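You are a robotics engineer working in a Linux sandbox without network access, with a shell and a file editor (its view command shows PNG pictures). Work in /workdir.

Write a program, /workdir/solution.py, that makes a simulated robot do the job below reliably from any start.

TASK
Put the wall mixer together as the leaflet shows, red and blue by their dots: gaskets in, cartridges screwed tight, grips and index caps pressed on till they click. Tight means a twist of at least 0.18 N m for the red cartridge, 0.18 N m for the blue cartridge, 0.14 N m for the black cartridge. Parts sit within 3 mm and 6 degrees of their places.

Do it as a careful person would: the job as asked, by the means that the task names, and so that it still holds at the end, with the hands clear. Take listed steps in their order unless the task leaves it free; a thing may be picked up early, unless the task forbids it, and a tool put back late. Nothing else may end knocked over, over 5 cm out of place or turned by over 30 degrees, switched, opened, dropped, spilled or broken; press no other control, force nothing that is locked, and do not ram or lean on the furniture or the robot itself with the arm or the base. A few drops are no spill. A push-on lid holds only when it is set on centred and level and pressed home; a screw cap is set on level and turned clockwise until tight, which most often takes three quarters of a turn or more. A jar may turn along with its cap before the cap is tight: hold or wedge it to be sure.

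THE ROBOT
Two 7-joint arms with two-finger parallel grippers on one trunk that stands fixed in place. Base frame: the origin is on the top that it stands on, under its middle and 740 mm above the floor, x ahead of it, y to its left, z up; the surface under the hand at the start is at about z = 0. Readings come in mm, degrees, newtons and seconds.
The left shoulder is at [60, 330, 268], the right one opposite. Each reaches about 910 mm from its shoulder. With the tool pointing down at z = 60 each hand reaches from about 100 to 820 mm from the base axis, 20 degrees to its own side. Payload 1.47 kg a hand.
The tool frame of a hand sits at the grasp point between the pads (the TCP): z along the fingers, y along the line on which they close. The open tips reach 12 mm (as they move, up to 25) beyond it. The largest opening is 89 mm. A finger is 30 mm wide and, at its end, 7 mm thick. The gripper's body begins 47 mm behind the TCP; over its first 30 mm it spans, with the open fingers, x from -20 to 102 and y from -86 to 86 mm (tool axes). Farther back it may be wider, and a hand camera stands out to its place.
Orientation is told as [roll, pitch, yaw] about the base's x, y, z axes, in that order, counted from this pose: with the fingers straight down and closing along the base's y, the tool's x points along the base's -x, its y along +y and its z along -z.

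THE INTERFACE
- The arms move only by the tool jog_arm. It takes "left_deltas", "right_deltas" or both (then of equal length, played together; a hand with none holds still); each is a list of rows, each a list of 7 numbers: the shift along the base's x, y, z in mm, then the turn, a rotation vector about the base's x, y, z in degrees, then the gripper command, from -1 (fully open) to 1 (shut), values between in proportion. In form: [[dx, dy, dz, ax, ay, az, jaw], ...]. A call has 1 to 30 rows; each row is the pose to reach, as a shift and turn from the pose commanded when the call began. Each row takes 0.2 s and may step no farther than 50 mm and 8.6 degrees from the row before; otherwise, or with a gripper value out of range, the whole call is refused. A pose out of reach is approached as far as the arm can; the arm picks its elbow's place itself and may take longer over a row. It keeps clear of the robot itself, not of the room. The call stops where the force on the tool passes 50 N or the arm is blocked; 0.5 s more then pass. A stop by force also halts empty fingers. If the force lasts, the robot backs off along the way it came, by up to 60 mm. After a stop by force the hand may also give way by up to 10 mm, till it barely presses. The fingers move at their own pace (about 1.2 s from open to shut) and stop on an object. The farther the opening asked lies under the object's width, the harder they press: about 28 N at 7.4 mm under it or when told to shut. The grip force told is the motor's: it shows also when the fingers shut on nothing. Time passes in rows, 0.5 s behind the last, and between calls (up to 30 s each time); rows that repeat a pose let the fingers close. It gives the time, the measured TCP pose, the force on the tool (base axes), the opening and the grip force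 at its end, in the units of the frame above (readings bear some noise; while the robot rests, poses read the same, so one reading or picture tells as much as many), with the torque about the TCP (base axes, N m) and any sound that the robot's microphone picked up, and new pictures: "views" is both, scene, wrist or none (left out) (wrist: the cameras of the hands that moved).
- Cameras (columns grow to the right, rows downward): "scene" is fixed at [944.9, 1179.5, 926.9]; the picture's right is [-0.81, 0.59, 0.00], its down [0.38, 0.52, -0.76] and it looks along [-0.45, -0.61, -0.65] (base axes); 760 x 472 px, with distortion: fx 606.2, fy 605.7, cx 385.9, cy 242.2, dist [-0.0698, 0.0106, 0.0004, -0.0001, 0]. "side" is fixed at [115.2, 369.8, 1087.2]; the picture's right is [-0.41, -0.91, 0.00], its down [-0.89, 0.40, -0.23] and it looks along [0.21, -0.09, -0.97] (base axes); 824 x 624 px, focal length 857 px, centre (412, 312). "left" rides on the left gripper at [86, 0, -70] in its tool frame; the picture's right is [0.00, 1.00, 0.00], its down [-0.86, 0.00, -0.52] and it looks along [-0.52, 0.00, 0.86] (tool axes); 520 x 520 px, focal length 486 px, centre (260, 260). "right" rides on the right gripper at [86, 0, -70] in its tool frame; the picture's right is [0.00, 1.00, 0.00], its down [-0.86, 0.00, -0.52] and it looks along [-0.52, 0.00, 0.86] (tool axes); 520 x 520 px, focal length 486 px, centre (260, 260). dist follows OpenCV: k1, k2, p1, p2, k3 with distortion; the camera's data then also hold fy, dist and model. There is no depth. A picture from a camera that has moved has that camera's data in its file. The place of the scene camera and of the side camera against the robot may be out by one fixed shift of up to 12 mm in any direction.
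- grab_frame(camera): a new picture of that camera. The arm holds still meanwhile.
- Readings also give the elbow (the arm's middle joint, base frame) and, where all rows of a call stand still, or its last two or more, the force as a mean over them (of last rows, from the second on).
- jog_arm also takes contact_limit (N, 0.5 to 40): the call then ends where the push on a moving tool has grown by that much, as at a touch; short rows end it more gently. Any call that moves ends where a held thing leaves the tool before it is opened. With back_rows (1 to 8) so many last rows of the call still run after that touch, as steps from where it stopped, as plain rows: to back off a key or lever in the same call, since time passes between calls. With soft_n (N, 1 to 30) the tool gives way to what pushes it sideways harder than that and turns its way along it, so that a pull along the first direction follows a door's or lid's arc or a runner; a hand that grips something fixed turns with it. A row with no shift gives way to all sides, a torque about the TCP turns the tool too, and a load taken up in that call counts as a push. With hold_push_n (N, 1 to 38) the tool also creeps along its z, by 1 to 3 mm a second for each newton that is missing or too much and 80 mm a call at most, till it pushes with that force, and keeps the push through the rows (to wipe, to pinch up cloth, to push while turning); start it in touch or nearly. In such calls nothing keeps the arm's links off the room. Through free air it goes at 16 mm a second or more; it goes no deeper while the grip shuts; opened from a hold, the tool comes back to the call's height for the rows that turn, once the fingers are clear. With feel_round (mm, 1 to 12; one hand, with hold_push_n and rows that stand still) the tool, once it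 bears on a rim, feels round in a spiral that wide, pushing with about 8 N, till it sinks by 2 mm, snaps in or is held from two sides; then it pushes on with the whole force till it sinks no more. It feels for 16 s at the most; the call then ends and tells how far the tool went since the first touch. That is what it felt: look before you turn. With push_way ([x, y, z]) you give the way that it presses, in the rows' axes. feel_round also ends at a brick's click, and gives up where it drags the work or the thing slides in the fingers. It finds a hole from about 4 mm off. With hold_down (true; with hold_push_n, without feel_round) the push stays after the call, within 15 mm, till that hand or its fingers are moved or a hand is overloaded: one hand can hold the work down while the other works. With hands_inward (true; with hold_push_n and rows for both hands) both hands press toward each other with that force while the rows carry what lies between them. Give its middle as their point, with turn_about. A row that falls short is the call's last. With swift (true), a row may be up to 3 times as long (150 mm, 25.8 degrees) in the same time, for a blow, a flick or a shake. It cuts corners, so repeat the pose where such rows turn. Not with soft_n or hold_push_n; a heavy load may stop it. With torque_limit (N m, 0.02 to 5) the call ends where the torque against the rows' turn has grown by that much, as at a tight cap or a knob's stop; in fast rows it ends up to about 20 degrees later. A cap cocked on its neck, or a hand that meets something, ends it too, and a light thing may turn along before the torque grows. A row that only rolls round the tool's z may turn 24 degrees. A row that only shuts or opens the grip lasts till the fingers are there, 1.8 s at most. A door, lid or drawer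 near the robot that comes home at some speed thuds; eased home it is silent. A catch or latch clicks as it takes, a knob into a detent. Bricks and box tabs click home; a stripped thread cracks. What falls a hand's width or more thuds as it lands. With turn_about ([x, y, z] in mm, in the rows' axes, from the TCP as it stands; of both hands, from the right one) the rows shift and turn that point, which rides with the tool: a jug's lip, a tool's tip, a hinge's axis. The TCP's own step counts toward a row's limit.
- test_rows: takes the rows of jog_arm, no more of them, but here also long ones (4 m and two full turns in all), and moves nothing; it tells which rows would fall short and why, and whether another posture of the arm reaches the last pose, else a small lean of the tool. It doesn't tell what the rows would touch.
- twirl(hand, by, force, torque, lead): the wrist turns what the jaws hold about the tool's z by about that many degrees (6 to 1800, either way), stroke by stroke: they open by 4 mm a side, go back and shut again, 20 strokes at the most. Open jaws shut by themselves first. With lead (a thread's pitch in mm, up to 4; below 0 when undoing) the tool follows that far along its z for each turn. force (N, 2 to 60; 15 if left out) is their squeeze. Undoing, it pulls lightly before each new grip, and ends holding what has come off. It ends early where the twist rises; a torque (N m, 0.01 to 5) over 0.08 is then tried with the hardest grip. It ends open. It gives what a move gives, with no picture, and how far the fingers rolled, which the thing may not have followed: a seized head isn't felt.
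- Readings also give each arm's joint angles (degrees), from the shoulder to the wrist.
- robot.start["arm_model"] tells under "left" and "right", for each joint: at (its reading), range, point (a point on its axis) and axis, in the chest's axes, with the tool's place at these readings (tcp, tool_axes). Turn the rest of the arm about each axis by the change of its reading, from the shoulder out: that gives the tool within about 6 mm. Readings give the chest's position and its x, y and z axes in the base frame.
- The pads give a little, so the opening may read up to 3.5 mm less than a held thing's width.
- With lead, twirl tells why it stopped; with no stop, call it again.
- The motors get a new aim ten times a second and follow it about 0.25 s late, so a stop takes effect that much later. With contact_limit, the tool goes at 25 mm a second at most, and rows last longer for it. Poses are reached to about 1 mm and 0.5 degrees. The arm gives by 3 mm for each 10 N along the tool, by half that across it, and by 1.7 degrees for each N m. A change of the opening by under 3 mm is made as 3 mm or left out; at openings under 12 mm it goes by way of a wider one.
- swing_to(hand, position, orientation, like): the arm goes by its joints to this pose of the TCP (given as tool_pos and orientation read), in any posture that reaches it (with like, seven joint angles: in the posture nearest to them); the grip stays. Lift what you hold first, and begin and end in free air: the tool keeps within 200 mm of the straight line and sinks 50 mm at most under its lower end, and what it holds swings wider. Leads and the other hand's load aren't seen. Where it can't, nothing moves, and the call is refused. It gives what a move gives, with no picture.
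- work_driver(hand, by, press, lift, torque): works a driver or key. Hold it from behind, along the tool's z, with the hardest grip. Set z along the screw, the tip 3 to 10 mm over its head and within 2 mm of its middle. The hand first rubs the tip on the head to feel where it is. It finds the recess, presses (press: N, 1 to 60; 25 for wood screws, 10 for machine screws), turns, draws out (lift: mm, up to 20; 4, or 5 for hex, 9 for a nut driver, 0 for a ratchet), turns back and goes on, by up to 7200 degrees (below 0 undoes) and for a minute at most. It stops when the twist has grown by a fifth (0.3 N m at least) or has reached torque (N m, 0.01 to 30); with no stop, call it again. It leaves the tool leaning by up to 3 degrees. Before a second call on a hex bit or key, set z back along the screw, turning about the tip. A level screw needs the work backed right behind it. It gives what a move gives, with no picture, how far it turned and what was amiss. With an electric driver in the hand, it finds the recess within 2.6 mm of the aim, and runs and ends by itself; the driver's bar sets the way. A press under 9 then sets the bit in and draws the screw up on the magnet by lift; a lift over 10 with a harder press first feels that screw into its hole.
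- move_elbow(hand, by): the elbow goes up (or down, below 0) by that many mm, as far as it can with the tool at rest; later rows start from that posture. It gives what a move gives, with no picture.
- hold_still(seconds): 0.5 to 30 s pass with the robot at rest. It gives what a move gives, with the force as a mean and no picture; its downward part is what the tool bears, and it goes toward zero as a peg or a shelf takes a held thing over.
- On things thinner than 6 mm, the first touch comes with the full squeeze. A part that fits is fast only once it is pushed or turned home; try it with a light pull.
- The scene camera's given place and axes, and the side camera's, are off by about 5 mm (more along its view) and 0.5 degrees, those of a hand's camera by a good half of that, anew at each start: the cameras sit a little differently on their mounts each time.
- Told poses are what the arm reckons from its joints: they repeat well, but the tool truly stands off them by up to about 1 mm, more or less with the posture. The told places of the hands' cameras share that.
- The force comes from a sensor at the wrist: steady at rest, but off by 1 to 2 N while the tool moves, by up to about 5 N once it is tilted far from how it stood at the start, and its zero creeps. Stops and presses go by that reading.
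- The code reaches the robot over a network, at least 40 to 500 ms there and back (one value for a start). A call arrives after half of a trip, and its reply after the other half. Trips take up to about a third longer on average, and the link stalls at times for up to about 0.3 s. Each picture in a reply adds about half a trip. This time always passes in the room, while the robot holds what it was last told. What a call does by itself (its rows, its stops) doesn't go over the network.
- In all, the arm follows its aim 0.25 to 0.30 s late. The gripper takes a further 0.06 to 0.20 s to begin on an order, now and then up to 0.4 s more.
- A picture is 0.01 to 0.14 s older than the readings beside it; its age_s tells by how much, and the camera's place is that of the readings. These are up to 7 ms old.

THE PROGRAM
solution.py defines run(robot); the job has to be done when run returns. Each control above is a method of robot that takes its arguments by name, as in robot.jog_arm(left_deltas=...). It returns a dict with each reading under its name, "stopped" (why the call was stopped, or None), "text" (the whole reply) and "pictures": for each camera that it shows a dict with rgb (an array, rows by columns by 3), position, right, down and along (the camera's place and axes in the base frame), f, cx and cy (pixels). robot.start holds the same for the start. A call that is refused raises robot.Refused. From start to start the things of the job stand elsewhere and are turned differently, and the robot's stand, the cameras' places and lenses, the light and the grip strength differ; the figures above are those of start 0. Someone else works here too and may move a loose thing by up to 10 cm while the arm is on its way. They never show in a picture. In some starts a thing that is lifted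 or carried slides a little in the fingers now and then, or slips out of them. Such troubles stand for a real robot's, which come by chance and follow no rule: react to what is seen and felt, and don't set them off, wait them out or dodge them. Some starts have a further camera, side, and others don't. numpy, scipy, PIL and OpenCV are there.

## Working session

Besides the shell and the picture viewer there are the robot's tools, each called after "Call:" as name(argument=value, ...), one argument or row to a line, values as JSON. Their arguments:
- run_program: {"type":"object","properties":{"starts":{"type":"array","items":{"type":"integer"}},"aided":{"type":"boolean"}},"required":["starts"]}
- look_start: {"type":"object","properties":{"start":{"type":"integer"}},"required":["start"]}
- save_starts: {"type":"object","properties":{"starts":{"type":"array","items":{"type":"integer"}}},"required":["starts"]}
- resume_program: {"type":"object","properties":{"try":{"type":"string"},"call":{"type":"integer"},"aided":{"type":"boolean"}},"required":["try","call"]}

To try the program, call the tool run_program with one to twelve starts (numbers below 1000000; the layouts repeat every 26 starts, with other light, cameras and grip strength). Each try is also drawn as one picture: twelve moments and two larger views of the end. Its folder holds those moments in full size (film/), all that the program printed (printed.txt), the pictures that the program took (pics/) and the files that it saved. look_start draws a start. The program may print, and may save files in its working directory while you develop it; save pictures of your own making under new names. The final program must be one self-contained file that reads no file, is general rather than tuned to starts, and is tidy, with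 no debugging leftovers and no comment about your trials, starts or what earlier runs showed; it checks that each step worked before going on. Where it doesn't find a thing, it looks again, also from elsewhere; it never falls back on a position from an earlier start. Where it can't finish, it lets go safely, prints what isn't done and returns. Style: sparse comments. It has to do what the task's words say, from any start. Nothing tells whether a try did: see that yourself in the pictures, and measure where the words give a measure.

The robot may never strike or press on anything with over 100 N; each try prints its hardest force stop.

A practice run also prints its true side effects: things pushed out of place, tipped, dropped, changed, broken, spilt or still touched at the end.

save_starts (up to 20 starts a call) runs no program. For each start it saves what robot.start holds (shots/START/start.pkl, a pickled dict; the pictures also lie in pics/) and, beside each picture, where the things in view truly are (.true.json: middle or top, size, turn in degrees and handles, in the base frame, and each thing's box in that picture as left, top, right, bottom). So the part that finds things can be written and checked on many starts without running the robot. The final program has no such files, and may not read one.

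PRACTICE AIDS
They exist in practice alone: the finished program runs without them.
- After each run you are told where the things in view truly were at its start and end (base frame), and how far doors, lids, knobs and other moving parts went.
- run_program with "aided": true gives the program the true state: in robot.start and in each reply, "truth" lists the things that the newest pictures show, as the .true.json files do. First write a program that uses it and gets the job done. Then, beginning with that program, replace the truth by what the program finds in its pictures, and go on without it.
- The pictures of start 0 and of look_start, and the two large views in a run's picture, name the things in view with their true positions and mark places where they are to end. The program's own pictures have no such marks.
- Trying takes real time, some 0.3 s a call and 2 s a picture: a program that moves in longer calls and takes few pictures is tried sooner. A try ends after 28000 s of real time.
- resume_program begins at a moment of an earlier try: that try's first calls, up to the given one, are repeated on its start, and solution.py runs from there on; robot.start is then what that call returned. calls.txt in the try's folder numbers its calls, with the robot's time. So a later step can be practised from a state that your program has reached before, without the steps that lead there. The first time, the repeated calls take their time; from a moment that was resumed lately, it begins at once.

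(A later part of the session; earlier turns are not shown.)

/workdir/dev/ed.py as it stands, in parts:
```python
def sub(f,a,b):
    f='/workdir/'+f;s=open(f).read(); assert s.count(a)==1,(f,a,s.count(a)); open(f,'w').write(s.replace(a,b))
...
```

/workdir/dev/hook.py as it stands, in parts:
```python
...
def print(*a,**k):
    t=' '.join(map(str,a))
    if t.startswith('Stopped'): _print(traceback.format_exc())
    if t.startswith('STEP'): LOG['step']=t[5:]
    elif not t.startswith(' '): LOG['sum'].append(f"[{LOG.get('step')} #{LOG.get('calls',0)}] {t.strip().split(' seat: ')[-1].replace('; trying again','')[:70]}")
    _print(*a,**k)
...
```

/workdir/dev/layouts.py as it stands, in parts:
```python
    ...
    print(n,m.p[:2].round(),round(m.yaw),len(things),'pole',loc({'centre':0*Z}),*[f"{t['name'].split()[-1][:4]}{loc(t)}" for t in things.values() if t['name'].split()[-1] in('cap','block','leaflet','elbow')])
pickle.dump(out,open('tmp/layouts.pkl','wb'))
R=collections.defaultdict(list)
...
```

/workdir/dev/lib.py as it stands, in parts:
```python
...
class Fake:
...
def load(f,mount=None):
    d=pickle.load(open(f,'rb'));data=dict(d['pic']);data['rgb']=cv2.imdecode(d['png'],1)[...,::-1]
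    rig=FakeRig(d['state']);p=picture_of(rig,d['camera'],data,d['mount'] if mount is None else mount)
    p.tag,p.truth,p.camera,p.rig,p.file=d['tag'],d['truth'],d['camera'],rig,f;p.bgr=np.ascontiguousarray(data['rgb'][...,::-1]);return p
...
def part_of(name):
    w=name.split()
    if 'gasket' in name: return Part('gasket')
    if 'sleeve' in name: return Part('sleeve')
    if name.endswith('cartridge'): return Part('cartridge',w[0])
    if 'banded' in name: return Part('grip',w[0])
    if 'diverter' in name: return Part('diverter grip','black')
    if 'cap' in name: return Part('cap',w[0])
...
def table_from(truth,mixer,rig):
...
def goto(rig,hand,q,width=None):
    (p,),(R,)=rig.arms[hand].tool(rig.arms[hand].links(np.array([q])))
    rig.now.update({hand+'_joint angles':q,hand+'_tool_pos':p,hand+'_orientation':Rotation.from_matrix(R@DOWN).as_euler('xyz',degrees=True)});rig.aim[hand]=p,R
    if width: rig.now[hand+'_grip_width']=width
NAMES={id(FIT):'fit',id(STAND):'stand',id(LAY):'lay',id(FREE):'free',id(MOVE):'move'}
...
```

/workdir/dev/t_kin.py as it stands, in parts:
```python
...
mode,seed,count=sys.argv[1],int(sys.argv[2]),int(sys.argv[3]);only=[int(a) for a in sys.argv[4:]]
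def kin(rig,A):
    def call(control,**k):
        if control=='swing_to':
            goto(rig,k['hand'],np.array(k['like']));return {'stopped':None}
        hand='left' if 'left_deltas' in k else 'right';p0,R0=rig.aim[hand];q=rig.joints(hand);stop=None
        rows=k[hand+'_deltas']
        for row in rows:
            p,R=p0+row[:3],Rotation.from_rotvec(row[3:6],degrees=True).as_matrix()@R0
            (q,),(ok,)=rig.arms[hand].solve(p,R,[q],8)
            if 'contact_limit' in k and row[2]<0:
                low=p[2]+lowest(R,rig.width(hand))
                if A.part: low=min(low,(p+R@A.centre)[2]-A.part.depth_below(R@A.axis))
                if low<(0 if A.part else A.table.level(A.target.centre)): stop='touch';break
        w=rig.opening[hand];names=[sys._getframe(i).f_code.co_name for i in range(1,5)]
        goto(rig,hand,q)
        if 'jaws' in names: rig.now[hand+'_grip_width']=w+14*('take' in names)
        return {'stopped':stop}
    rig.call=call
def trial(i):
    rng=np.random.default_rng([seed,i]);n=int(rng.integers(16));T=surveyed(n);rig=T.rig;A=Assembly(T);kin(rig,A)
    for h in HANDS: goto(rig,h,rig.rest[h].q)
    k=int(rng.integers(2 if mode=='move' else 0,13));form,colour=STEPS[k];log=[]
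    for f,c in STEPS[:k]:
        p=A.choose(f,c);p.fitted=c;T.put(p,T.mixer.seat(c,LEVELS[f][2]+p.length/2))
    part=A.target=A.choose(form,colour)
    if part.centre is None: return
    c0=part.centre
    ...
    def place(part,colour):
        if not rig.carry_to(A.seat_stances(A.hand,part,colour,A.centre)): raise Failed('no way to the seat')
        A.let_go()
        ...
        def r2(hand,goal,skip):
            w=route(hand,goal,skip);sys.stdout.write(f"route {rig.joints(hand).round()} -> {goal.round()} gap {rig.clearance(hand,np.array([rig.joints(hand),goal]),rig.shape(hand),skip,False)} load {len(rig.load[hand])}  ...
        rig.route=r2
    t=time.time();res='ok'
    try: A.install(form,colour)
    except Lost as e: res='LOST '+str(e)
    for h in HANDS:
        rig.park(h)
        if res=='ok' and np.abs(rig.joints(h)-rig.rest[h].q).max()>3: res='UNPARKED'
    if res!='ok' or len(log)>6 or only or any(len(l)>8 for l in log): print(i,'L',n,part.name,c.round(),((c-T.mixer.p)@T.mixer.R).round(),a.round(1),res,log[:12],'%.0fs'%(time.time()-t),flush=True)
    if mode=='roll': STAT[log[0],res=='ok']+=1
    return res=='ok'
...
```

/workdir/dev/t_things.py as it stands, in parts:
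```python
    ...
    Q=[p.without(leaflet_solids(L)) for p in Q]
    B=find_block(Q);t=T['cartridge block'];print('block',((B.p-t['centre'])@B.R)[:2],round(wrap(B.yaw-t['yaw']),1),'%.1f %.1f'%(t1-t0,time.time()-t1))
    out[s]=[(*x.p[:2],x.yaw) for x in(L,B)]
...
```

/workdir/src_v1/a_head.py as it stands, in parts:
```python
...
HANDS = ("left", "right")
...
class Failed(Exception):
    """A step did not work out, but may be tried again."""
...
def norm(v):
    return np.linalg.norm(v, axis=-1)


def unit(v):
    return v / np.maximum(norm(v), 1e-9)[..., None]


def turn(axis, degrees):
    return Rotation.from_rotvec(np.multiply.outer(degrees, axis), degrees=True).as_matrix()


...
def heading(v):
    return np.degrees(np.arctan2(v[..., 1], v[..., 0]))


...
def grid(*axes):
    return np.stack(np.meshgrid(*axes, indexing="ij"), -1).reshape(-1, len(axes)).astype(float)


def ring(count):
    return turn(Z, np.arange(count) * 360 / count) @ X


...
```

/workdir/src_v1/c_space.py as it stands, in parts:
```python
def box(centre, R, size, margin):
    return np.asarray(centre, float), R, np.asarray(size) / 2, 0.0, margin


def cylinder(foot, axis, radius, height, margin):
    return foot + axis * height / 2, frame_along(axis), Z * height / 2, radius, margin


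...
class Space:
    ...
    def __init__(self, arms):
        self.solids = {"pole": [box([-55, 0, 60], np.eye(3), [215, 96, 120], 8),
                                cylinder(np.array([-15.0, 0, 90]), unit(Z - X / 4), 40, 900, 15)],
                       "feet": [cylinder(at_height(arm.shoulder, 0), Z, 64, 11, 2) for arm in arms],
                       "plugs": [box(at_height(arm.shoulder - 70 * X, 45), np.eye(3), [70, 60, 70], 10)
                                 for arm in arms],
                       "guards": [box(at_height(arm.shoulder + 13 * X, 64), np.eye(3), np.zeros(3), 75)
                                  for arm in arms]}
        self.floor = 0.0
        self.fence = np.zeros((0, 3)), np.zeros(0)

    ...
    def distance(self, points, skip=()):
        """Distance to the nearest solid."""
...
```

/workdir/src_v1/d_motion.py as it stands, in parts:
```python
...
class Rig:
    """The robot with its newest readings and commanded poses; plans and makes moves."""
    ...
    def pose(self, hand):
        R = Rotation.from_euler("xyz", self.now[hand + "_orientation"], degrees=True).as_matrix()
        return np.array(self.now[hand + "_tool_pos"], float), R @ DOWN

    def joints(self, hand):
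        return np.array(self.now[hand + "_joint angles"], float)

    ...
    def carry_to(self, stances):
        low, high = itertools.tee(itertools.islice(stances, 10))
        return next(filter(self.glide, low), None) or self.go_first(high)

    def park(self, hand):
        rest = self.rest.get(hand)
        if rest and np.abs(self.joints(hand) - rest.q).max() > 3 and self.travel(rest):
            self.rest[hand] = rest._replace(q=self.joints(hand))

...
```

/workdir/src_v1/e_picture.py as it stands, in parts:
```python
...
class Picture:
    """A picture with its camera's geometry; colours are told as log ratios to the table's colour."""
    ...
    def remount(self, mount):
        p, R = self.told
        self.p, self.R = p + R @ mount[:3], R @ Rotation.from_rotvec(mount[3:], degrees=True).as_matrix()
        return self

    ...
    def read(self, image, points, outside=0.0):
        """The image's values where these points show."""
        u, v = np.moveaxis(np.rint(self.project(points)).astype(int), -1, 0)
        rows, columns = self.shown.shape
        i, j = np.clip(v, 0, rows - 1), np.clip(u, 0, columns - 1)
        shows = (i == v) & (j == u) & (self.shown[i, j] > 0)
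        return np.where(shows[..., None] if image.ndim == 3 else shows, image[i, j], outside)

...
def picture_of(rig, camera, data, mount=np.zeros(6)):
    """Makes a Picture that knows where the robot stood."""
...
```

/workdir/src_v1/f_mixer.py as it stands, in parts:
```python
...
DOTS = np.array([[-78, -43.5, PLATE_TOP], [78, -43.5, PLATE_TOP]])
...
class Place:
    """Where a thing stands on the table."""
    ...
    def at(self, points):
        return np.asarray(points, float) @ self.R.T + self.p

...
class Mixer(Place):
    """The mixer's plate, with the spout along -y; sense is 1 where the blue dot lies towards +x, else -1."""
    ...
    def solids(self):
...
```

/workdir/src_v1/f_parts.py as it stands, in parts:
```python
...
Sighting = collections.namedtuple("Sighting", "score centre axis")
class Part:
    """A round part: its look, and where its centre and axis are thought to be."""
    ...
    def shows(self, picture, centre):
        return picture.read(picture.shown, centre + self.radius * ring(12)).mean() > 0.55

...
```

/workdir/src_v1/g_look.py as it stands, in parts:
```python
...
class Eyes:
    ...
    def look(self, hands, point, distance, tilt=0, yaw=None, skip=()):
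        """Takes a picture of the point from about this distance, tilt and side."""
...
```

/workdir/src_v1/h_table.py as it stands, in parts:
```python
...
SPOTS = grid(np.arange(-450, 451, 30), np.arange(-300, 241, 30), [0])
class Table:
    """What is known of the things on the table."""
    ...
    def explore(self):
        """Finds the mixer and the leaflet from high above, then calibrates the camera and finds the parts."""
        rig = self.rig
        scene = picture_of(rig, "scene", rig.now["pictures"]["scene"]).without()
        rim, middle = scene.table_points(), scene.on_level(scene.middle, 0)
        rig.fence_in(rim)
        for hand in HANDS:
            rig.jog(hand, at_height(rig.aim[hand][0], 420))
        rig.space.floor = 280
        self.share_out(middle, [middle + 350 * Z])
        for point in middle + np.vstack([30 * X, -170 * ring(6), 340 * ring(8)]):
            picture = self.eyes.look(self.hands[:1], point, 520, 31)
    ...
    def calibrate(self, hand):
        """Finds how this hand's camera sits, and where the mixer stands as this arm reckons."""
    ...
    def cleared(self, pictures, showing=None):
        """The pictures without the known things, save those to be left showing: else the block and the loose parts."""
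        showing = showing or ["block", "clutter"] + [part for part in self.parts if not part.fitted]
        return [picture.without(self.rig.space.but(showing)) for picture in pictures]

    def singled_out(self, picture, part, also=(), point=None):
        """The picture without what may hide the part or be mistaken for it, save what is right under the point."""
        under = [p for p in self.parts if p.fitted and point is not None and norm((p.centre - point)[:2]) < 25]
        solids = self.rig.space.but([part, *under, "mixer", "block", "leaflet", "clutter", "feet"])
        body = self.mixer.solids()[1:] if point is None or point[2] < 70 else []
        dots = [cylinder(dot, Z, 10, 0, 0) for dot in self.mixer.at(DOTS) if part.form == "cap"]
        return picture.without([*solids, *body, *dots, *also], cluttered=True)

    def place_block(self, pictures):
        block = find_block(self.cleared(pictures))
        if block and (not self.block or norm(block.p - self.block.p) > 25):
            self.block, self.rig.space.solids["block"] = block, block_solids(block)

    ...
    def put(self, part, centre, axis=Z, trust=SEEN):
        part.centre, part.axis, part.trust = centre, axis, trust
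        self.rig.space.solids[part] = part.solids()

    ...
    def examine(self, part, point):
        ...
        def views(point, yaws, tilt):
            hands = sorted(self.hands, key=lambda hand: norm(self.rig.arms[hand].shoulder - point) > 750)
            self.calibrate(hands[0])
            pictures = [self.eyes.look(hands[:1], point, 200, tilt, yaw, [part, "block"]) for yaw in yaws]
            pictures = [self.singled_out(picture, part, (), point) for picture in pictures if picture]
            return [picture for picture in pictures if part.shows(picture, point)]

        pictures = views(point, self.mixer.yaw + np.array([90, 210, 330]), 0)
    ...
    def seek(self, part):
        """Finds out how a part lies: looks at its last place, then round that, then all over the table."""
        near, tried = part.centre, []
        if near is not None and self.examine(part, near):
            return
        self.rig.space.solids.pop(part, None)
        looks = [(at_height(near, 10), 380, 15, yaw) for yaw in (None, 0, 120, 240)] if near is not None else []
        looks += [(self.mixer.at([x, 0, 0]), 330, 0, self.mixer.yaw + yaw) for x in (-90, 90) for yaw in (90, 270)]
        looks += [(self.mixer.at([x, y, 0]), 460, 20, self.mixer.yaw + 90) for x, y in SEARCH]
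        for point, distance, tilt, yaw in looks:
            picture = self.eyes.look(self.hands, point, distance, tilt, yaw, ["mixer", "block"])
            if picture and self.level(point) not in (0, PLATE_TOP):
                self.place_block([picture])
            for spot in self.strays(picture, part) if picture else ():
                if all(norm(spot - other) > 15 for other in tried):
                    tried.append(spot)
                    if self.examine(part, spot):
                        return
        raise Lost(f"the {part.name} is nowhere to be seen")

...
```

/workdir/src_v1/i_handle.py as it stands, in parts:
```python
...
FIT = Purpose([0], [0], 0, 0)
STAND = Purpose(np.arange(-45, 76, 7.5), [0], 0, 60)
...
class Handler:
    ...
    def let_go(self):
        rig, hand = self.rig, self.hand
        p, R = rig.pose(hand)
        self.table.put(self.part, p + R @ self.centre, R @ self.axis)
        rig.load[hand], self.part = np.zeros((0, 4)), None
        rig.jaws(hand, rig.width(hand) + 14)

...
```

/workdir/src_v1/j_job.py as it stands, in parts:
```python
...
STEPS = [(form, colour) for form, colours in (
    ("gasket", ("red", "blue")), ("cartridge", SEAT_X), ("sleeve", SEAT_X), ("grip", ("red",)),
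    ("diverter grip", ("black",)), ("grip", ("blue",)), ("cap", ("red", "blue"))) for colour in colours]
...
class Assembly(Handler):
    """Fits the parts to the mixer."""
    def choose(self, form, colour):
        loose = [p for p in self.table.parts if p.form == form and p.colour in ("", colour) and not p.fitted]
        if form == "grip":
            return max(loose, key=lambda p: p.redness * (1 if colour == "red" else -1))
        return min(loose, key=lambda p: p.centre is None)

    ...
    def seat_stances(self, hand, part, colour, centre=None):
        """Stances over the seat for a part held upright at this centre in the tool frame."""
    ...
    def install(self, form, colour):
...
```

```bash
cd /workdir && PYTHONPATH=dev python3 - <<'E'
from ed import *
sub('src/c_space.py','''        self.solids = {"pole": [box([-55, 0, 60], np.eye(3), [215, 96, 120], 8),
                                cylinder(np.array([-15.0, 0, 90]), unit(Z - X / 4), 40, 900, 15)],
''','''        self.solids = {"pole": [cylinder(np.zeros(3), Z, 49, 85, 6), box([-23, 0, 103], np.eye(3), [186, 70, 36], 8),
                                cylinder(np.array([-8.0, 0, 110]), unit(Z - X / 5), 30, 900, 22)],
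''')
sub('src/h_table.py','''            hands = sorted(self.hands, key=lambda hand: norm(self.rig.arms[hand].shoulder - point) > 750)
            self.calibrate(hands[0])
            pictures = [self.eyes.look(hands[:1], point, 200, tilt, yaw, [part, "block"]) for yaw in yaws]
            pictures = [self.singled_out(picture, part, (), point) for picture in pictures if picture]
            return [picture for picture in pictures if part.shows(picture, point)]
''','''            near, clear = [hand for hand in self.hands if norm(self.rig.arms[hand].shoulder - point) < 750], []
            for hand in near or self.hands[:1]:
                self.calibrate(hand)
                pictures = [self.eyes.look([hand], point, 200, tilt, yaw, [part, "block"]) for yaw in yaws]
                pictures = [self.singled_out(picture, part, (), point) for picture in pictures if picture]
                clear += [picture for picture in pictures if part.shows(picture, point)]
                if len(clear) >= len(yaws) - 1:
                    break
            return clear
''')
sub('src/h_table.py','''        for point, distance, tilt, yaw in looks:
            picture = self.eyes.look(self.hands, point, distance, tilt, yaw, ["mixer", "block"])
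''','''        for (order, swivel), (point, distance, tilt, yaw) in itertools.product([(1, 0), (-1, 135)], looks):
            picture = self.eyes.look(self.hands[::order], point, distance, tilt, yaw and yaw + swivel, ["mixer", "block"])
''')
E
cat > dev/t_layout.py <<'E'
"""whole job, kinematics and sight lines only, on made-up stands and layouts"""
from lib import *
import lib,traceback
src=open('dev/t_kin.py').read();exec(src[src.index('def kin('):src.index('def trial(')],lib.__dict__);kin=lib.kin
LAY=pickle.load(open('tmp/layouts.pkl','rb'));KNOWN=sorted({tuple(np.round(np.array(m)/[5,5,45])*[5,5,45]) for m,_ in LAY.values()})
mode,seed,count=sys.argv[1],int(sys.argv[2]),int(sys.argv[3]);only=[int(a) for a in sys.argv[4:]]
SH=np.array([[60,330,0],[60,-330,0.]])
def layout(rng):
    while True:
        if mode=='known': m=Mixer(*KNOWN[rng.integers(len(KNOWN))])
        elif mode=='any':
            yaw=45*rng.integers(8);pole=np.array([50*rng.integers(-11,12),50*rng.integers(-7,3)+8,0.]);m=Mixer(*(-turn(Z,yaw)@pole)[:2],yaw)
            s=(SH-m.p)@m.R;d=norm(SH-m.p)
            if not 225<d.min()<420 or s[:,1].max()>260 or s[d.argmin(),1]>-150: continue
        for _ in range(60):
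            n=int(rng.integers(24)) if mode in('known','any') else int(mode);m0,L=LAY[n];m0=Mixer(*m0)
            if mode.isdigit(): m=m0
            if n==19 and len(L)==14: L.append({'name':'cartridge block','centre':[95,-141,11],'yaw':-48,'tilt':0})
            if len(L)<15: continue
            L=[dict(t,centre=m.at((t['centre']-m0.p)@m0.R),yaw=t['yaw']-m0.yaw+m.yaw) for t in L if 'elbow' not in t['name']]
            W=table_from(L,m,Rig(Fake(0)));S=W.rig.space;main=SH[norm(SH-m.p).argmin()];own=['pole','feet','plugs','guards']
            if mode.isdigit() or (S.distance(np.array([[0,0,5.]]),own).min()>62 and S.distance(SH+5*Z,own).min()>72 and S.distance(SH-80*X+20*Z,own).min()>50 and max(norm(p.centre-main) for p in W.parts)<800): return n,m,W
def trial(i):
    rng=np.random.default_rng([seed,i]);n,m,W=layout(rng);log=[]
    rig=Rig(Fake(n if mode.isdigit() else min(LAY,key=lambda k:norm(np.subtract(LAY[k][0],(*m.p[:2],m.yaw))))))
    T=Table(rig,[Part(form, colour if form in ("cartridge", "diverter grip", "cap") else "") for form, colour in STEPS]);A=Assembly(T);kin(rig,A)
    left=list(W.parts)
    for p in T.parts:
        t=next(t for t in left if t.form==p.form and p.colour in('',t.colour));left.remove(t);p.true=t.centre,t.axis;p.red=(t.colour=='red')-.5
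    _,axes=Picture(rig.now['pictures']['left']).told;cam=rig.pose('left')[1].T@axes;blank=Picture(rig.now['pictures']['left'])
    def fake(data,mount=None):
        b=copy.copy(blank);b.told=data;b.robot=[];b.table_points=lambda:np.zeros((0,3));b.spots=lambda *a:np.zeros((0,3));return b.remount(np.zeros(6))
    def snap(h):
        p,R=rig.pose(h);lib.Picture=fake
        try: return picture_of(rig,h,(p+R@T.eyes.place,R@cam))
        finally: lib.Picture=Picture
    T.eyes.snap=snap
    corners=m.at(grid([-750,750],[-400,420],[0]));fence=rig.fence_in;rig.fence_in=lambda pts,mixer=None:fence(corners,mixer)
    def visible(pic,part,c): return pic.read(pic.shown,c+part.radius*ring(12)).mean()>.9
    lib.find_mixer=lambda pic:m if pic.read(pic.shown,m.at(DOTS)).all() else None
    leaf=W.rig.space.solids['leaflet'][2];lib.find_leaflet=lambda *a:Place(*leaf[0][:2],heading(leaf[1][:,0]));lib.find_block=lambda p:W.block
    lib.calibrate=lambda pics,mx,d:(log.append(f'cal{len(pics)}'),(np.zeros(6),m,.3 if len(pics)>3 else 1))[1]
    def stock(pics):
        T.place_block(pics);pics=T.cleared(pics);log.append(f'sweep{len(pics)}')
        around=m.at(SPOTS)[:,None]+np.vstack([20*ring(4),55*ring(10)]);T.bare=(np.max([p.read(p.shown,around) for p in pics],0)*(W.rig.space.distance(around,['guards'])>0)).mean(1)>.9
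        for p in T.parts:
            p.redness=p.red
            if any(visible(pic,p,p.true[0]) for pic in pics): T.put(p,*p.true)
            else: log.append('UNSEEN '+p.name)
    T.take_stock=stock
    T.strays=lambda pic,p:[p.true[0]]*bool(visible(T.cleared([pic],[p])[0],p,p.true[0]))
    def make_out(p,pics,guess):
        c,a=p.true if p.centre is None else (p.centre,p.axis)
        if len(pics)<2: log.append(f'ONEVIEW {p.name}')
        return Sighting(1,c,a)
    Part.make_out=make_out;Part.right_end_up=lambda p,pics,c,a:a;Part.settle=lambda p,pics,s,l:s
    def confirm(p,pic):
        ok=p.shows(T.singled_out(pic,p,(),p.centre),p.centre)
        if not ok: log.append('UNCONF '+p.name)
        return ok
    T.confirm=confirm;A.check_hold=lambda look=False:None
    A.pinch_lightly=lambda w:rig.now.update({A.hand+'_grip_width':w})
    def place(part,colour):
        if not rig.carry_to(A.seat_stances(A.hand,part,colour,A.centre)): raise Failed('no way to the seat')
        A.let_go()
    A.place=place;A.fasten=lambda *a:None
    take=A.take
    def take2(part,pu,g):
        A.target=part
        if only or A.hand!=T.hands[0] or not (pu is FIT or (pu is STAND and part.form=='cartridge')): log.append(A.hand[0]+NAMES[id(pu)]+':'+part.form[:4])
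        take(part,pu,g)
    A.take=take2
    nudge=A.nudge;A.nudge=lambda part:(log.append('nudge'),setattr(A,'target',part),nudge(part))[2]
    lib.print=lambda *a:log.append(a[0][:60])
    t=time.time();res='ok';step=None
    try:
        T.explore()
        for step in STEPS: A.install(*step)
    except (Lost,Failed) as e:
        p=step and A.choose(*step);res=f'LOST {e} {step} {p and p.true[0].round()}'
    except Exception: res=traceback.format_exc()
    for h in HANDS:
        rig.park(h)
        if res=='ok' and (h not in rig.rest or np.abs(rig.joints(h)-rig.rest[h].q).max()>3): res='UNPARKED'
    sys.stdout.write(f"{i} L{n} {m.p[:2].round()} {m.yaw:.0f} {res} | {' '.join(l for l in log[:16] if l not in('cal6','sweep8'))} {time.time()-t:.0f}s\n");sys.stdout.flush()
    return res=='ok'
r=[trial(i) for i in only or range(count)];print(mode,'ok',r.count(True),'bad',r.count(False))
E
./py dev/t_layout.py 19 0 1 0
```

```text
0 L19 [ 312. -183.] -45 LOST no hand can get at the grip ('grip', 'red') [ 572. -337.   15.] | UNSEEN red cap rstand:gask rfit:gask rfit:gask rfit:cart rstand:cart rfit:cart rstand:cart rfit:cart rfit:slee rfit:slee rfit:slee nudge 48s
19 ok 0 bad 1/workdir/src/i_handle.py:70: RuntimeWarning: invalid value encountered in arccos
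  attitude = turn(Z, heading(part.axis)) @ turn(Y, np.degrees(np.arccos(part.axis[2])))
```

```bash
cd /workdir && PYTHONPATH=dev python3 - <<'E'
from ed import *
sub('src/i_handle.py','np.degrees(np.arccos(part.axis[2])))','np.degrees(np.arctan2(norm(part.axis[:2]), part.axis[2])))')
sub('src/h_table.py','''        for (order, swivel), (point, distance, tilt, yaw) in itertools.product([(1, 0), (-1, 135)], looks):
            picture = self.eyes.look(self.hands[::order], point, distance, tilt, yaw and yaw + swivel, ["mixer", "block"])
''','''        rounds = (self.hands, 0), (self.hands[::-1], 135)
        for (hands, swivel), (point, distance, tilt, yaw) in itertools.product(rounds, looks):
            picture = self.eyes.look(hands, point, distance, tilt, yaw and yaw + swivel, ["mixer", "block"])
''')
sub('src/h_table.py','for yaw in (None, 0, 120, 240)]','for yaw in (None, 120, 240, 360)]')
E
export OMP_NUM_THREADS=1 OPENBLAS_NUM_THREADS=1; (./py dev/t_layout.py 19 0 1 0; timeout 500 ./py dev/t_layout.py known 1 20) > tmp/a.txt 2>&1 & timeout 560 ./py dev/t_layout.py any 2 20 > tmp/b.txt 2>&1; wait; cut -c1-330 tmp/a.txt tmp/b.txt
```

```text
0 L19 [ 312. -183.] -45 ok | UNSEEN red cap rstand:gask rfit:gask rfit:gask rfit:cart rstand:cart rfit:cart rstand:cart rfit:cart rfit:slee rfit:slee rfit:slee rfit:grip rfit:dive 55s
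19 ok 1 bad 0
0 L12 [350. 220.] -135 ok |  22s
1 L8 [350. 220.] -135 ok | lstand:slee 26s
2 L10 [385. 255.] -135 ok | llay:cart llay:cart 27s
3 L17 [350. 220.] -135 LOST the red cartridge is nowhere to be seen ('cartridge', 'red') [421. 364.  15.] | UNSEEN red cartridge 61s
4 L9 [385. 255.] -135 ok | lstand:slee 43s
5 L21 [ 395. -310.] 135 ok | rfree:cart rstand:grip rstand:cap rstand:cap 35s
6 L16 [385. 325.] -135 ok | llay:cart llay:cart lstand:grip lstand:dive 40s
7 L17 [ 395. -310.] 135 LOST the red cartridge is nowhere to be seen ('cartridge', 'red') [ 539. -381.   15.] | UNSEEN red cartridge 33s
8 L3 [ 290. -350.] -90 ok | rlay:cart 32s
0 L10 [ 292. -250.] 270 ok | rstand:gask rlay:cart 34s
1 L20 [-192. -450.] 90 ok | rstand:grip rstand:grip 29s
2 L2 [ 454. -253.] 315 ok | rstand:slee 39s
3 L8 [-292. -350.] 90 ok |  53s
4 L14 [-292. -500.] 90 ok | rlay:cart rlay:cart rlay:cart rstand:cap 36s
5 L16 [342. 350.] 270 ok | llay:cart lstand:slee 35s
6 L7 [-348. -288.] 45 ok | UNSEEN black cartridge rstand:cap rstand:cap 39s
7 L8 [-192.  500.] 90 ok | lstand:gask lstand:gask llay:cart lstand:cap 51s
8 L0 [-313.  182.] 135 ok | lstand:gask llay:cart lstand:cap lstand:cap 65s
9 L2 [-242. -350.] 90 ok | rstand:slee rstand:slee 44s
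10 L0 [-342. -250.] 90 ok | rstand:grip 63s
11 L22 [-242. -500.] 90 ok | rfree:cart rstand:slee rstand:slee 32s
```

```bash
cd /workdir && sed -i 's/c+part.radius\*ring(12)).mean()>.9/c+part.radius*ring(12)).mean()>.7/' dev/t_layout.py && ./build dev/hook.py && export OMP_NUM_THREADS=1 OPENBLAS_NUM_THREADS=1 && (nohup ./py dev/t_layout.py known 3 60 > tmp/a.txt 2>&1 &) ; (nohup ./py dev/t_layout.py any 4 50 > tmp/b.txt 2>&1 &) ; sleep 1
```

```text
2053 solution.py
```

Call:
run_program(
  starts=[19,45,71,47,2688,49],
  aided=true,
)

```text
start 19: the program ran to its end; ended at 1193 s after 467 calls; force stops 0; side effects: none; picture: runs/063_start19/film.png
truly, at the start (base frame, mm): fibre gasket middle [52.0, -133.0, 20.0], turned -48.0 degrees; chrome sleeve middle [259.0, -426.0, 16.0], turned -40.0 degrees; fibre gasket middle [99.0, -184.0, 20.0], turned -48.0 degrees; chrome sleeve middle [604.0, -492.0, 16.0], turned 138.0 degrees; chrome sleeve middle [501.0, -519.0, 16.0], turned 41.0 degrees; red cartridge middle [156.0, -166.0, 32.0], turned -48.0 degrees; red banded grip middle [572.0, -337.0, 15.0], turned 177.0 degrees; red index cap middle [-124.0, 51.0, 5.0], turned -124.0 degrees; blue cartridge middle [123.0, 118.0, 13.0], turned -70.0 degrees; blue banded grip middle [462.0, -353.0, 15.0], turned 45.0 degrees; blue index cap middle [63.0, 94.0, 5.0], turned 163.0 degrees; black cartridge middle [149.0, -16.0, 13.0], turned -83.0 degrees; black diverter grip middle [503.0, -286.0, 14.0], turned 105.0 degrees; wall mixer leaflet middle [518.0, -69.0, 133.0], turned -44.0 degrees
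truly, at the end (base frame, mm): fibre gasket middle [373.0, -232.0, 98.0], turned -48.0 degrees; chrome sleeve middle [373.0, -232.0, 104.0], turned -10.0 degrees; fibre gasket middle [263.0, -122.0, 98.0], turned -32.0 degrees; chrome sleeve middle [264.0, -121.0, 104.0], turned -118.0 degrees; chrome sleeve middle [319.0, -177.0, 104.0], turned 86.0 degrees; red cartridge middle [263.0, -122.0, 112.0], turned -80.0 degrees; red banded grip middle [263.0, -122.0, 142.0], turned -153.0 degrees; red index cap middle [263.0, -122.0, 156.0], turned -155.0 degrees; blue cartridge middle [373.0, -232.0, 112.0], turned 26.0 degrees; blue banded grip middle [373.0, -232.0, 142.0], turned 75.0 degrees; blue index cap middle [373.0, -232.0, 156.0], turned 132.0 degrees; black cartridge middle [318.0, -177.0, 111.0], turned 45.0 degrees; black diverter grip middle [318.0, -177.0, 140.0], turned 164.0 degrees
                                                                                                                                                                                                                                                                                                                                                                                                                                                                                                                                                                                                                                                                                                                                                                                                                                                                                                                                                                                                                                                                                                                                                                                                                                                                                                                                                                                                                                                                                                                                            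                                                                                                                                                                                                                                                                                                                                                                                                                                                                                                                                                                                                                                                                                                                                                                                                                                                                                                                                                                                                                                
SUMMARY t=1193 cpu=97

start 45: the program ran to its end; ended at 1306 s after 510 calls; force stops 0; side effects: none; picture: runs/063_start45/film.png
truly, at the start (base frame, mm): fibre gasket middle [52.0, -133.0, 20.0], turned -48.0 degrees; chrome sleeve middle [259.0, -426.0, 16.0], turned -40.0 degrees; fibre gasket middle [99.0, -184.0, 20.0], turned -48.0 degrees; chrome sleeve middle [604.0, -492.0, 16.0], turned 138.0 degrees; chrome sleeve middle [501.0, -519.0, 16.0], turned 41.0 degrees; red cartridge middle [156.0, -166.0, 32.0], turned -48.0 degrees; red banded grip middle [572.0, -337.0, 15.0], turned 177.0 degrees; red index cap middle [-124.0, 51.0, 5.0], turned -124.0 degrees; blue cartridge middle [123.0, 118.0, 13.0], turned -70.0 degrees; blue banded grip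 middle [462.0, -353.0, 15.0], turned 45.0 degrees; blue index cap middle [63.0, 94.0, 5.0], turned 163.0 degrees; black cartridge middle [149.0, -16.0, 13.0], turned -83.0 degrees; black diverter grip middle [503.0, -286.0, 14.0], turned 105.0 degrees; wall mixer leaflet middle [518.0, -69.0, 133.0], turned -44.0 degrees
truly, at the end (base frame, mm): fibre gasket middle [263.0, -122.0, 98.0], turned -18.0 degrees; chrome sleeve middle [374.0, -232.0, 104.0], turned -70.0 degrees; fibre gasket middle [373.0, -232.0, 98.0], turned -62.0 degrees; chrome sleeve middle [264.0, -122.0, 104.0], turned -99.0 degrees; chrome sleeve middle [319.0, -177.0, 104.0], turned 86.0 degrees; red cartridge middle [263.0, -122.0, 112.0], turned -111.0 degrees; red banded grip middle [263.0, -122.0, 142.0], turned 178.0 degrees; red index cap middle [263.0, -122.0, 156.0], turned 179.0 degrees; blue cartridge middle [373.0, -232.0, 112.0], turned 27.0 degrees; blue banded grip middle [373.0, -232.0, 142.0], turned 75.0 degrees; blue index cap middle [373.0, -232.0, 156.0], turned 106.0 degrees; black cartridge middle [318.0, -177.0, 111.0], turned 45.0 degrees; black diverter grip middle [318.0, -177.0, 140.0], turned -24.0 degrees
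                                                                                                                                                                                                                                                                                                                                                                                                                                                                                                                                                                                                                                                                                                                                                                                                                                                                                                                                                                                                                                                                                                                                                                                                                                                                                                                                                                                                                                                                                                                                                                                                                                                                                                                                                                                                                                                                                                                                                                                                                                                                                                                                                                                                                                                                                                                                                                                                                                                                                                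           
SUMMARY t=1306 cpu=110 [diverter grip black 0 #339] the part slipped out of the fingers

start 71: the program ran to its end; ended at 1236 s after 485 calls; force stops 0; side effects: none; picture: runs/063_start71/film.png
truly, at the start (base frame, mm): fibre gasket middle [52.0, -133.0, 20.0], turned -48.0 degrees; chrome sleeve middle [259.0, -426.0, 16.0], turned -40.0 degrees; fibre gasket middle [99.0, -184.0, 20.0], turned -48.0 degrees; chrome sleeve middle [604.0, -492.0, 16.0], turned 138.0 degrees; chrome sleeve middle [501.0, -519.0, 16.0], turned 41.0 degrees; red cartridge middle [156.0, -166.0, 32.0], turned -48.0 degrees; red banded grip middle [572.0, -337.0, 15.0], turned 177.0 degrees; red index cap middle [-124.0, 51.0, 5.0], turned -124.0 degrees; blue cartridge middle [123.0, 118.0, 13.0], turned -70.0 degrees; blue banded grip middle [462.0, -353.0, 15.0], turned 45.0 degrees; blue index cap middle [63.0, 94.0, 5.0], turned 163.0 degrees; black cartridge middle [149.0, -16.0, 13.0], turned -83.0 degrees; black diverter grip middle [503.0, -286.0, 14.0], turned 105.0 degrees; wall mixer leaflet middle [518.0, -69.0, 133.0], turned -44.0 degrees
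truly, at the end (base frame, mm): fibre gasket middle [263.0, -122.0, 98.0], turned -18.0 degrees; chrome sleeve middle [373.0, -231.0, 104.0], turned -76.0 degrees; fibre gasket middle [373.0, -232.0, 98.0], turned -47.0 degrees; chrome sleeve middle [319.0, -176.0, 104.0], turned 146.0 degrees; chrome sleeve middle [264.0, -122.0, 104.0], turned 146.0 degrees; red cartridge middle [263.0, -122.0, 112.0], turned -34.0 degrees; red banded grip middle [263.0, -122.0, 142.0], turned -167.0 degrees; red index cap middle [263.0, -122.0, 156.0], turned -153.0 degrees; blue cartridge middle [373.0, -232.0, 112.0], turned 43.0 degrees; blue banded grip middle [373.0, -232.0, 142.0], turned 90.0 degrees; blue index cap middle [373.0, -232.0, 156.0], turned 133.0 degrees; black cartridge middle [318.0, -177.0, 111.0], turned 45.0 degrees; black diverter grip middle [318.0, -177.0, 140.0], turned 120.0 degrees
                                                                                                                                                                                                                                                                                                                                                                                                                                                                                                                                                                                                                                                                                                                                                                                                                                                                                                                                                                                                                                                                                                                                                                                                                                                                                                                                                                                                                                                                                                                                            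                                                                                                                                                                                                                                                                                                                                                                                                                                                                                                                                                                                                                                                                                                                                                                                                                                                                                                                                                                      
SUMMARY t=1236 cpu=104 [sleeve black 0 #291] the part slipped out of the fingers

start 47: the program ran to its end; ended at 1161 s after 419 calls; force stops 0; side effects: none; picture: runs/063_start47/film.png
truly, at the start (base frame, mm): fibre gasket middle [709.0, -393.0, 20.0], turned 168.0 degrees; chrome sleeve middle [316.0, -39.0, 16.0], turned 177.0 degrees; fibre gasket middle [640.0, -378.0, 20.0], turned 168.0 degrees; chrome sleeve middle [413.0, 103.0, 16.0], turned 149.0 degrees; chrome sleeve middle [368.0, -106.0, 16.0], turned 115.0 degrees; red cartridge middle [441.0, -468.0, 13.0], turned 3.0 degrees; red banded grip middle [99.0, -47.0, 15.0], turned -115.0 degrees; red index cap middle [803.0, -592.0, 5.0], turned 117.0 degrees; blue cartridge middle [721.0, -452.0, 32.0], turned -175.0 degrees; blue banded grip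 middle [223.0, -112.0, 15.0], turned -59.0 degrees; blue index cap middle [749.0, -670.0, 5.0], turned 114.0 degrees; black cartridge middle [499.0, -549.0, 13.0], turned -54.0 degrees; black diverter grip middle [117.0, -207.0, 14.0], turned -161.0 degrees; wall mixer leaflet middle [286.0, -565.0, 133.0], turned 140.0 degrees; cartridge block middle [669.0, -411.0, 11.0], turned 168.0 degrees
truly, at the end (base frame, mm): fibre gasket middle [444.0, -373.0, 98.0], turned 135.0 degrees; chrome sleeve middle [333.0, -262.0, 104.0], turned 162.0 degrees; fibre gasket middle [334.0, -262.0, 98.0], turned 154.0 degrees; chrome sleeve middle [389.0, -319.0, 104.0], turned 134.0 degrees; chrome sleeve middle [444.0, -373.0, 104.0], turned 86.0 degrees; red cartridge middle [444.0, -373.0, 112.0], turned -108.0 degrees; red banded grip middle [444.0, -373.0, 142.0], turned -176.0 degrees; red index cap middle [444.0, -373.0, 156.0], turned 118.0 degrees; blue cartridge middle [334.0, -263.0, 112.0], turned -161.0 degrees; blue banded grip middle [334.0, -263.0, 142.0], turned -134.0 degrees; blue index cap middle [334.0, -263.0, 156.0], turned 56.0 degrees; black cartridge middle [389.0, -318.0, 111.0], turned 77.0 degrees; black diverter grip middle [389.0, -318.0, 140.0], turned -178.0 degrees
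                                                                                                                                                                                                                                                                                                                                                                                                                                                                                                                                                                                                                                                                                                                                                                                                                                                                                                                                                                                                                                                                                                                                                                                                                                                                                                                                                                                                                                                                                                                                                                                                                                                                                                                                                                                                                                                                                                                                                                                                                                                                                                                                                                                                                                                                                                                                                                                                                                                                                                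                                                                            
SUMMARY t=1161 cpu=61

start 2688: the program ran to its end; ended at 1129 s after 435 calls; force stops 1, the hardest at 50 N; side effects: none; picture: runs/063_start2688/film.png
truly, at the start (base frame, mm): fibre gasket middle [428.0, 586.0, 20.0], turned -152.0 degrees; chrome sleeve middle [238.0, 388.0, 16.0], turned 179.0 degrees; fibre gasket middle [367.0, 553.0, 20.0], turned -152.0 degrees; chrome sleeve middle [194.0, 107.0, 16.0], turned 46.0 degrees; chrome sleeve middle [102.0, -25.0, 16.0], turned -162.0 degrees; red cartridge middle [371.0, 493.0, 32.0], turned -152.0 degrees; red banded grip middle [191.0, -86.0, 15.0], turned 10.0 degrees; red index cap middle [472.0, 733.0, 5.0], turned 39.0 degrees; blue cartridge middle [614.0, 510.0, 13.0], turned 41.0 degrees; blue banded grip middle [130.0, 143.0, 15.0], turned -96.0 degrees; blue index cap middle [553.0, 630.0, 5.0], turned 132.0 degrees; black cartridge middle [454.0, 340.0, 13.0], turned 96.0 degrees; black diverter grip middle [265.0, -28.0, 14.0], turned -72.0 degrees; wall mixer leaflet middle [553.0, 121.0, 133.0], turned -121.0 degrees; cartridge block middle [410.0, 547.0, 11.0], turned -152.0 degrees
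truly, at the end (base frame, mm): fibre gasket middle [263.0, 193.0, 98.0], turned 119.0 degrees; chrome sleeve middle [318.0, 248.0, 104.0], turned 134.0 degrees; fibre gasket middle [373.0, 303.0, 98.0], turned -166.0 degrees; chrome sleeve middle [263.0, 192.0, 104.0], turned 46.0 degrees; chrome sleeve middle [373.0, 302.0, 104.0], turned -127.0 degrees; red cartridge middle [373.0, 303.0, 112.0], turned -169.0 degrees; red banded grip middle [373.0, 303.0, 142.0], turned 55.0 degrees; red index cap middle [373.0, 303.0, 156.0], turned 8.0 degrees; blue cartridge middle [263.0, 192.0, 112.0], turned -79.0 degrees; blue banded grip middle [263.0, 192.0, 142.0], turned -21.0 degrees; blue index cap middle [263.0, 192.0, 156.0], turned 130.0 degrees; black cartridge middle [318.0, 247.0, 111.0], turned -60.0 degrees; black diverter grip middle [318.0, 247.0, 140.0], turned -57.0 degrees
                                                                                                                                                                                                                                                                                                                                                                                                                                                                                                                                                                                                                                                                                                                                                                                                                                                                                                                                                                                                                                                                                                                                                                                                                                                                                                                                                                                                                                                                                                                                                         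                                                                                                                                                                                                                                                                                                                                                                                                                                                                                                                                                                                                                                                                                                                                                                                                                                                                                                                                                                                                                   
SUMMARY t=1129 cpu=62

start 49: the program ran to its end; ended at 1045 s after 390 calls; force stops 0; side effects: none; picture: runs/063_start49/film.png
truly, at the start (base frame, mm): fibre gasket middle [124.0, -24.0, 20.0], turned -103.0 degrees; chrome sleeve middle [197.0, -485.0, 16.0], turned -107.0 degrees; fibre gasket middle [108.0, -92.0, 20.0], turned -103.0 degrees; chrome sleeve middle [76.0, -543.0, 16.0], turned 111.0 degrees; chrome sleeve middle [204.0, -658.0, 16.0], turned 42.0 degrees; red cartridge middle [347.0, -186.0, 13.0], turned 94.0 degrees; red banded grip middle [287.0, -725.0, 15.0], turned -156.0 degrees; red index cap middle [292.0, 94.0, 5.0], turned -145.0 degrees; blue cartridge middle [432.0, -59.0, 13.0], turned 66.0 degrees; blue banded grip middle [295.0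, -573.0, 15.0], turned 162.0 degrees; blue index cap middle [313.0, 14.0, 5.0], turned -131.0 degrees; black cartridge middle [351.0, -90.0, 13.0], turned -19.0 degrees; black diverter grip middle [383.0, -596.0, 14.0], turned 34.0 degrees; cartridge block middle [141.0, -64.0, 11.0], turned -103.0 degrees
truly, at the end (base frame, mm): fibre gasket middle [300.0, -272.0, 98.0], turned -116.0 degrees; chrome sleeve middle [300.0, -350.0, 104.0], turned -93.0 degrees; fibre gasket middle [300.0, -429.0, 98.0], turned -115.0 degrees; chrome sleeve middle [300.0, -428.0, 104.0], turned 156.0 degrees; chrome sleeve middle [300.0, -272.0, 104.0], turned 57.0 degrees; red cartridge middle [300.0, -272.0, 112.0], turned -4.0 degrees; red banded grip middle [300.0, -272.0, 142.0], turned -96.0 degrees; red index cap middle [300.0, -272.0, 156.0], turned -145.0 degrees; blue cartridge middle [300.0, -428.0, 112.0], turned -122.0 degrees; blue banded grip middle [300.0, -428.0, 142.0], turned -153.0 degrees; blue index cap middle [300.0, -428.0, 156.0], turned 140.0 degrees; black cartridge middle [300.0, -350.0, 111.0], turned 60.0 degrees; black diverter grip middle [300.0, -350.0, 140.0], turned 109.0 degrees
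                                                                                                                                                                                                                                                                                                                                                                                                                                                                                                                                                                                                                                                                                                                                                                                                                                                                                                                                                                                                                                                                                                                                                                                                                                                                                                                                                                                                                                                                                                                                                                                                                                                                                                                                                                                                                                                                                                                                                                                                                                                                                                                                                                                                                                                                                                                                                                                                                                                                                                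                                                                            
SUMMARY t=1045 cpu=55
```

```bash
cd /workdir; grep -c "leant\|blocked" runs/063*/printed.txt; grep -h "REFUSED" runs/063*/printed.txt | cut -c1-200 | head; grep -h "50 N\|passed" runs/063_start2688/printed.txt | cut -c1-300; wc -l tmp/a.txt tmp/b.txt; grep -hv " ok |" tmp/a.txt tmp/b.txt | cut -c1-330; grep -h " ok |" tmp/a.txt tmp/b.txt | grep "UN\|ONE\|nudge\|seat\|cal\|sweep" | cut -c1-220
```

```text
runs/063_start19/printed.txt:0
runs/063_start2688/printed.txt:0
runs/063_start45/printed.txt:0
runs/063_start47/printed.txt:0
runs/063_start49/printed.txt:0
runs/063_start71/printed.txt:0
   !! REFUSED swing_to it found no way there; nothing moved {'position': [178.0, -328.0, 516.0], 'like': [42.0, -60.0, 0.0, 110.0, -18.0, 121.0, 138.0]}
   !! REFUSED swing_to it found no way there; nothing moved {'position': [239.0, 88.0, 254.0], 'like': [91.0, -26.0, -20.0, 152.0, 83.0, 6.0, -22.0]}
   !! REFUSED swing_to it found no way there; nothing moved {'position': [239.0, 88.0, 254.0], 'like': [91.0, -26.0, -20.0, 152.0, 83.0, 6.0, -22.0]}
   !! REFUSED swing_to it found no way there; nothing moved {'position': [-157.0, -220.0, 728.0], 'like': [169.0, -60.0, 0.0, 110.0, -21.0, 62.0, 133.0]}
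   !! REFUSED swing_to it found no way there; nothing moved {'position': [-157.0, -220.0, 728.0], 'like': [169.0, -60.0, 0.0, 110.0, -21.0, 62.0, 133.0]}
   !! REFUSED swing_to it found no way there; nothing moved {'position': [-157.0, -220.0, 728.0], 'like': [169.0, -60.0, 0.0, 110.0, -21.0, 62.0, 133.0]}
   !! REFUSED swing_to it found no way there; nothing moved {'position': [184.0, -314.0, 521.0], 'like': [44.0, -60.0, 0.0, 110.0, -18.0, 119.0, 142.0]}
   !! REFUSED swing_to it found no way there; nothing moved {'position': [184.0, -314.0, 521.0], 'like': [44.0, -60.0, 0.0, 110.0, -18.0, 119.0, 142.0]}
   !! REFUSED swing_to it found no way there; nothing moved {'position': [216.0, 75.0, 616.0], 'like': [92.0, -40.0, -30.0, 122.0, 64.0, 47.0, -27.0]}
   !! REFUSED swing_to it found no way there; nothing moved {'position': [216.0, 75.0, 616.0], 'like': [92.0, -40.0, -30.0, 122.0, 64.0, 47.0, -27.0]}
   #275 780 jog_a l [373.7, 303.0, 144.1] [0, 0, 165] F [-0.1, 0.0, 0.7] w 27.9 0.0  ['stopped in row 1 (left hand): the force on the tool passed its limit at 50 N (the readings are from after the stop)']
  17 tmp/a.txt
  25 tmp/b.txt
  42 total
3 L18 [ 310. -185.] -45 LOST too many tries have failed ('cap', 'blue') [-69.  59.   5.] | UNSEEN blue cap rlay:cart rlay:cart rstand:slee nudge nudge nudge nudge nudge nudge nudge nudge nudge 637s
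5 L7 [-206.   -6.] 45 LOST the mixer is nowhere to be seen None None |  14s
13 L11 [-313. -253.] 45 LOST the mixer is nowhere to be seen None None |  5s
22 L15 [-206.   -6.] 45 LOST the mixer is nowhere to be seen None None |  7s
4 L16 [-206.  147.] 135 ok | cal2 cal5 llay:cart llay:cart llay:cart llay:cart lstand:slee lstand:cap lstand:cap 123s
7 L21 [-242.  200.] 90 ok | lstand:gask UNCONF gasket UNCONF gasket lstand:gask lfree:cart llay:cart llay:cart rfit:cart lstand:slee lstand:cap 115s
24 L1 [ 242. -550.] 270 ok | rstand:gask rlay:cart UNCONF sleeve UNCONF sleeve 40s
```

```bash
cd /workdir && dev/show 063_start2688 '#262 ' '#279 ' 260 | head -30; export OMP_NUM_THREADS=1 OPENBLAS_NUM_THREADS=1; sed -i "s/log.append('nudge'),setattr/log.append('nudge'),only and sys.stdout.write(f'nudge {part.centre.round()} {log[-3:]}\\\\n') and sys.stdout.flush(),setattr/" dev/t_layout.py; timeout 300 ./py dev/t_layout.py known 3 1 3 | cut -c1-250
```

```text
#262 750 j l [164.8,20.1,32.6] [0,0,150] F [0.2,0.0,0.3] w 54.7 0.1 c5 
#263 751 j l [164.8,20.1,32.7] [0,0,150] F [-0.2,0.3,0.6] w 40.8 28.4  
#264 752 j l [164.6,20.4,40.8] [0,0,150] F [-0.1,0.0,-0.3] w 40.8 28.3 c15 
#265 755 j l [164.8,20.2,92.8] [0,0,150] F [0.1,0.0,-0.2] w 40.8 28.1 c15 
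#266 762 j l [373.5,301.9,191.0] [0,0,165] F [-0.1,-0.2,0.1] w 40.8 27.7  
#267 764 j l [373.7,301.8,175.6] [0,0,165] F [0.2,-0.1,0.0] w 40.8 27.9 c4 
#268 770 j l [373.7,302.0,120.5] [0,0,165] F [-0.1,0.4,1.0] w 40.8 28.3 c3 ['stopped in row 30 (left hand): the force on the tool changed by as much as was asked']
put let_go sleeve [373.5 302.1 103.3] [-0. -0.  1.] moved 362.0 
#269 772 j l [373.6,302.0,120.5] [0,0,165] F [0.2,0.1,0.5] w 54.7 0.0  
#270 772 j l [373.7,301.9,124.8] [0,0,165] F [-0.2,0.1,-0.2] w 54.7 0.0 c15 
#271 774 j l [373.5,301.8,163.3] [0,0,165] F [0.2,0.0,-0.2] w 54.7 0.0  
#272 775 j l [373.6,301.8,163.4] [0,0,165] F [0.1,0.0,0.1] w 27.9 0.1  
#273 776 j l [373.3,302.9,160.0] [0,0,165] F [0.2,-0.4,0.2] w 27.9 0.1  
#274 779 j l [373.7,303.0,144.0] [0,0,165] F [0.2,0.1,0.9] w 27.9 0.0 c3 ['stopped in row 12 (left hand): the force on the tool changed by as much as was asked']
#275 780 j l [373.7,303.0,144.1] [0,0,165] F [-0.1,0.0,0.7] w 27.9 0.0  ['stopped in row 1 (left hand): the force on the tool passed its limit at 50 N (the readings are from after the stop)']
TOP 0.3 sleeve
put install sleeve [373.5 302.5 103.5] [0. 0. 1.] moved 0.5 
STEP sleeve black 0
#276 782 swing l [373.7,302.9,233.9] [0,0,165] q [39,-36,-29,144,-18,69,7]  dq 1 F [0.0,0.1,0.1] w 27.9 0.2  
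#277 784 swing l [526.7,320.8,265.0] [11,-56,-44] q [30,-26,-31,149,74,15,71]  dq 2 F [0.8,1.8,-0.4] w 27.9 0.1  
#278 787 swing l [238.0,387.9,102.4] [0,0,135] q [24,-16,-35,154,166,-40,136]  dq 1 F [-0.1,0.2,0.4] w 27.9 0.1  
nudge [-69.  59.   5.] ['rfit:cap', 'cal6', 'nudge']
3 L18 [ 310. -185.] -45 LOST no hand can get at the blue cap ('cap', 'blue') [-69.  59.   5.] | UNSEEN blue cap rfit:gask rfit:gask rlay:cart rstand:cart rfit:cart rlay:cart rstand:cart rfit:cart rstand:cart rfit:cart rfit:slee rfit:slee rstand:slee 
known ok 0 bad 1
```

```bash
cd /workdir && export OMP_NUM_THREADS=1 OPENBLAS_NUM_THREADS=1; sed -i "s/nudge(part))\[2\]/nudge(part))[-1]/" dev/t_layout.py; timeout 200 ./py dev/t_layout.py known 3 1 3 | cut -c1-250; wc -l tmp/a.txt tmp/b.txt
```

```text
nudge [-69.  59.   5.] ['rfit:cap', 'cal6', 'nudge']
nudge [-48.  77.   5.] ['cal6', 'nudge', 'nudge']
nudge [-74.  67.   5.] ['nudge', 'nudge', 'nudge']
nudge [-101.   58.    5.] ['nudge', 'nudge', 'nudge']
nudge [-74.  67.   5.] ['nudge', 'nudge', 'nudge']
nudge [-101.   58.    5.] ['nudge', 'nudge', 'nudge']
nudge [-74.  67.   5.] ['nudge', 'nudge', 'nudge']
  23 tmp/a.txt
  31 tmp/b.txt
  54 total
```

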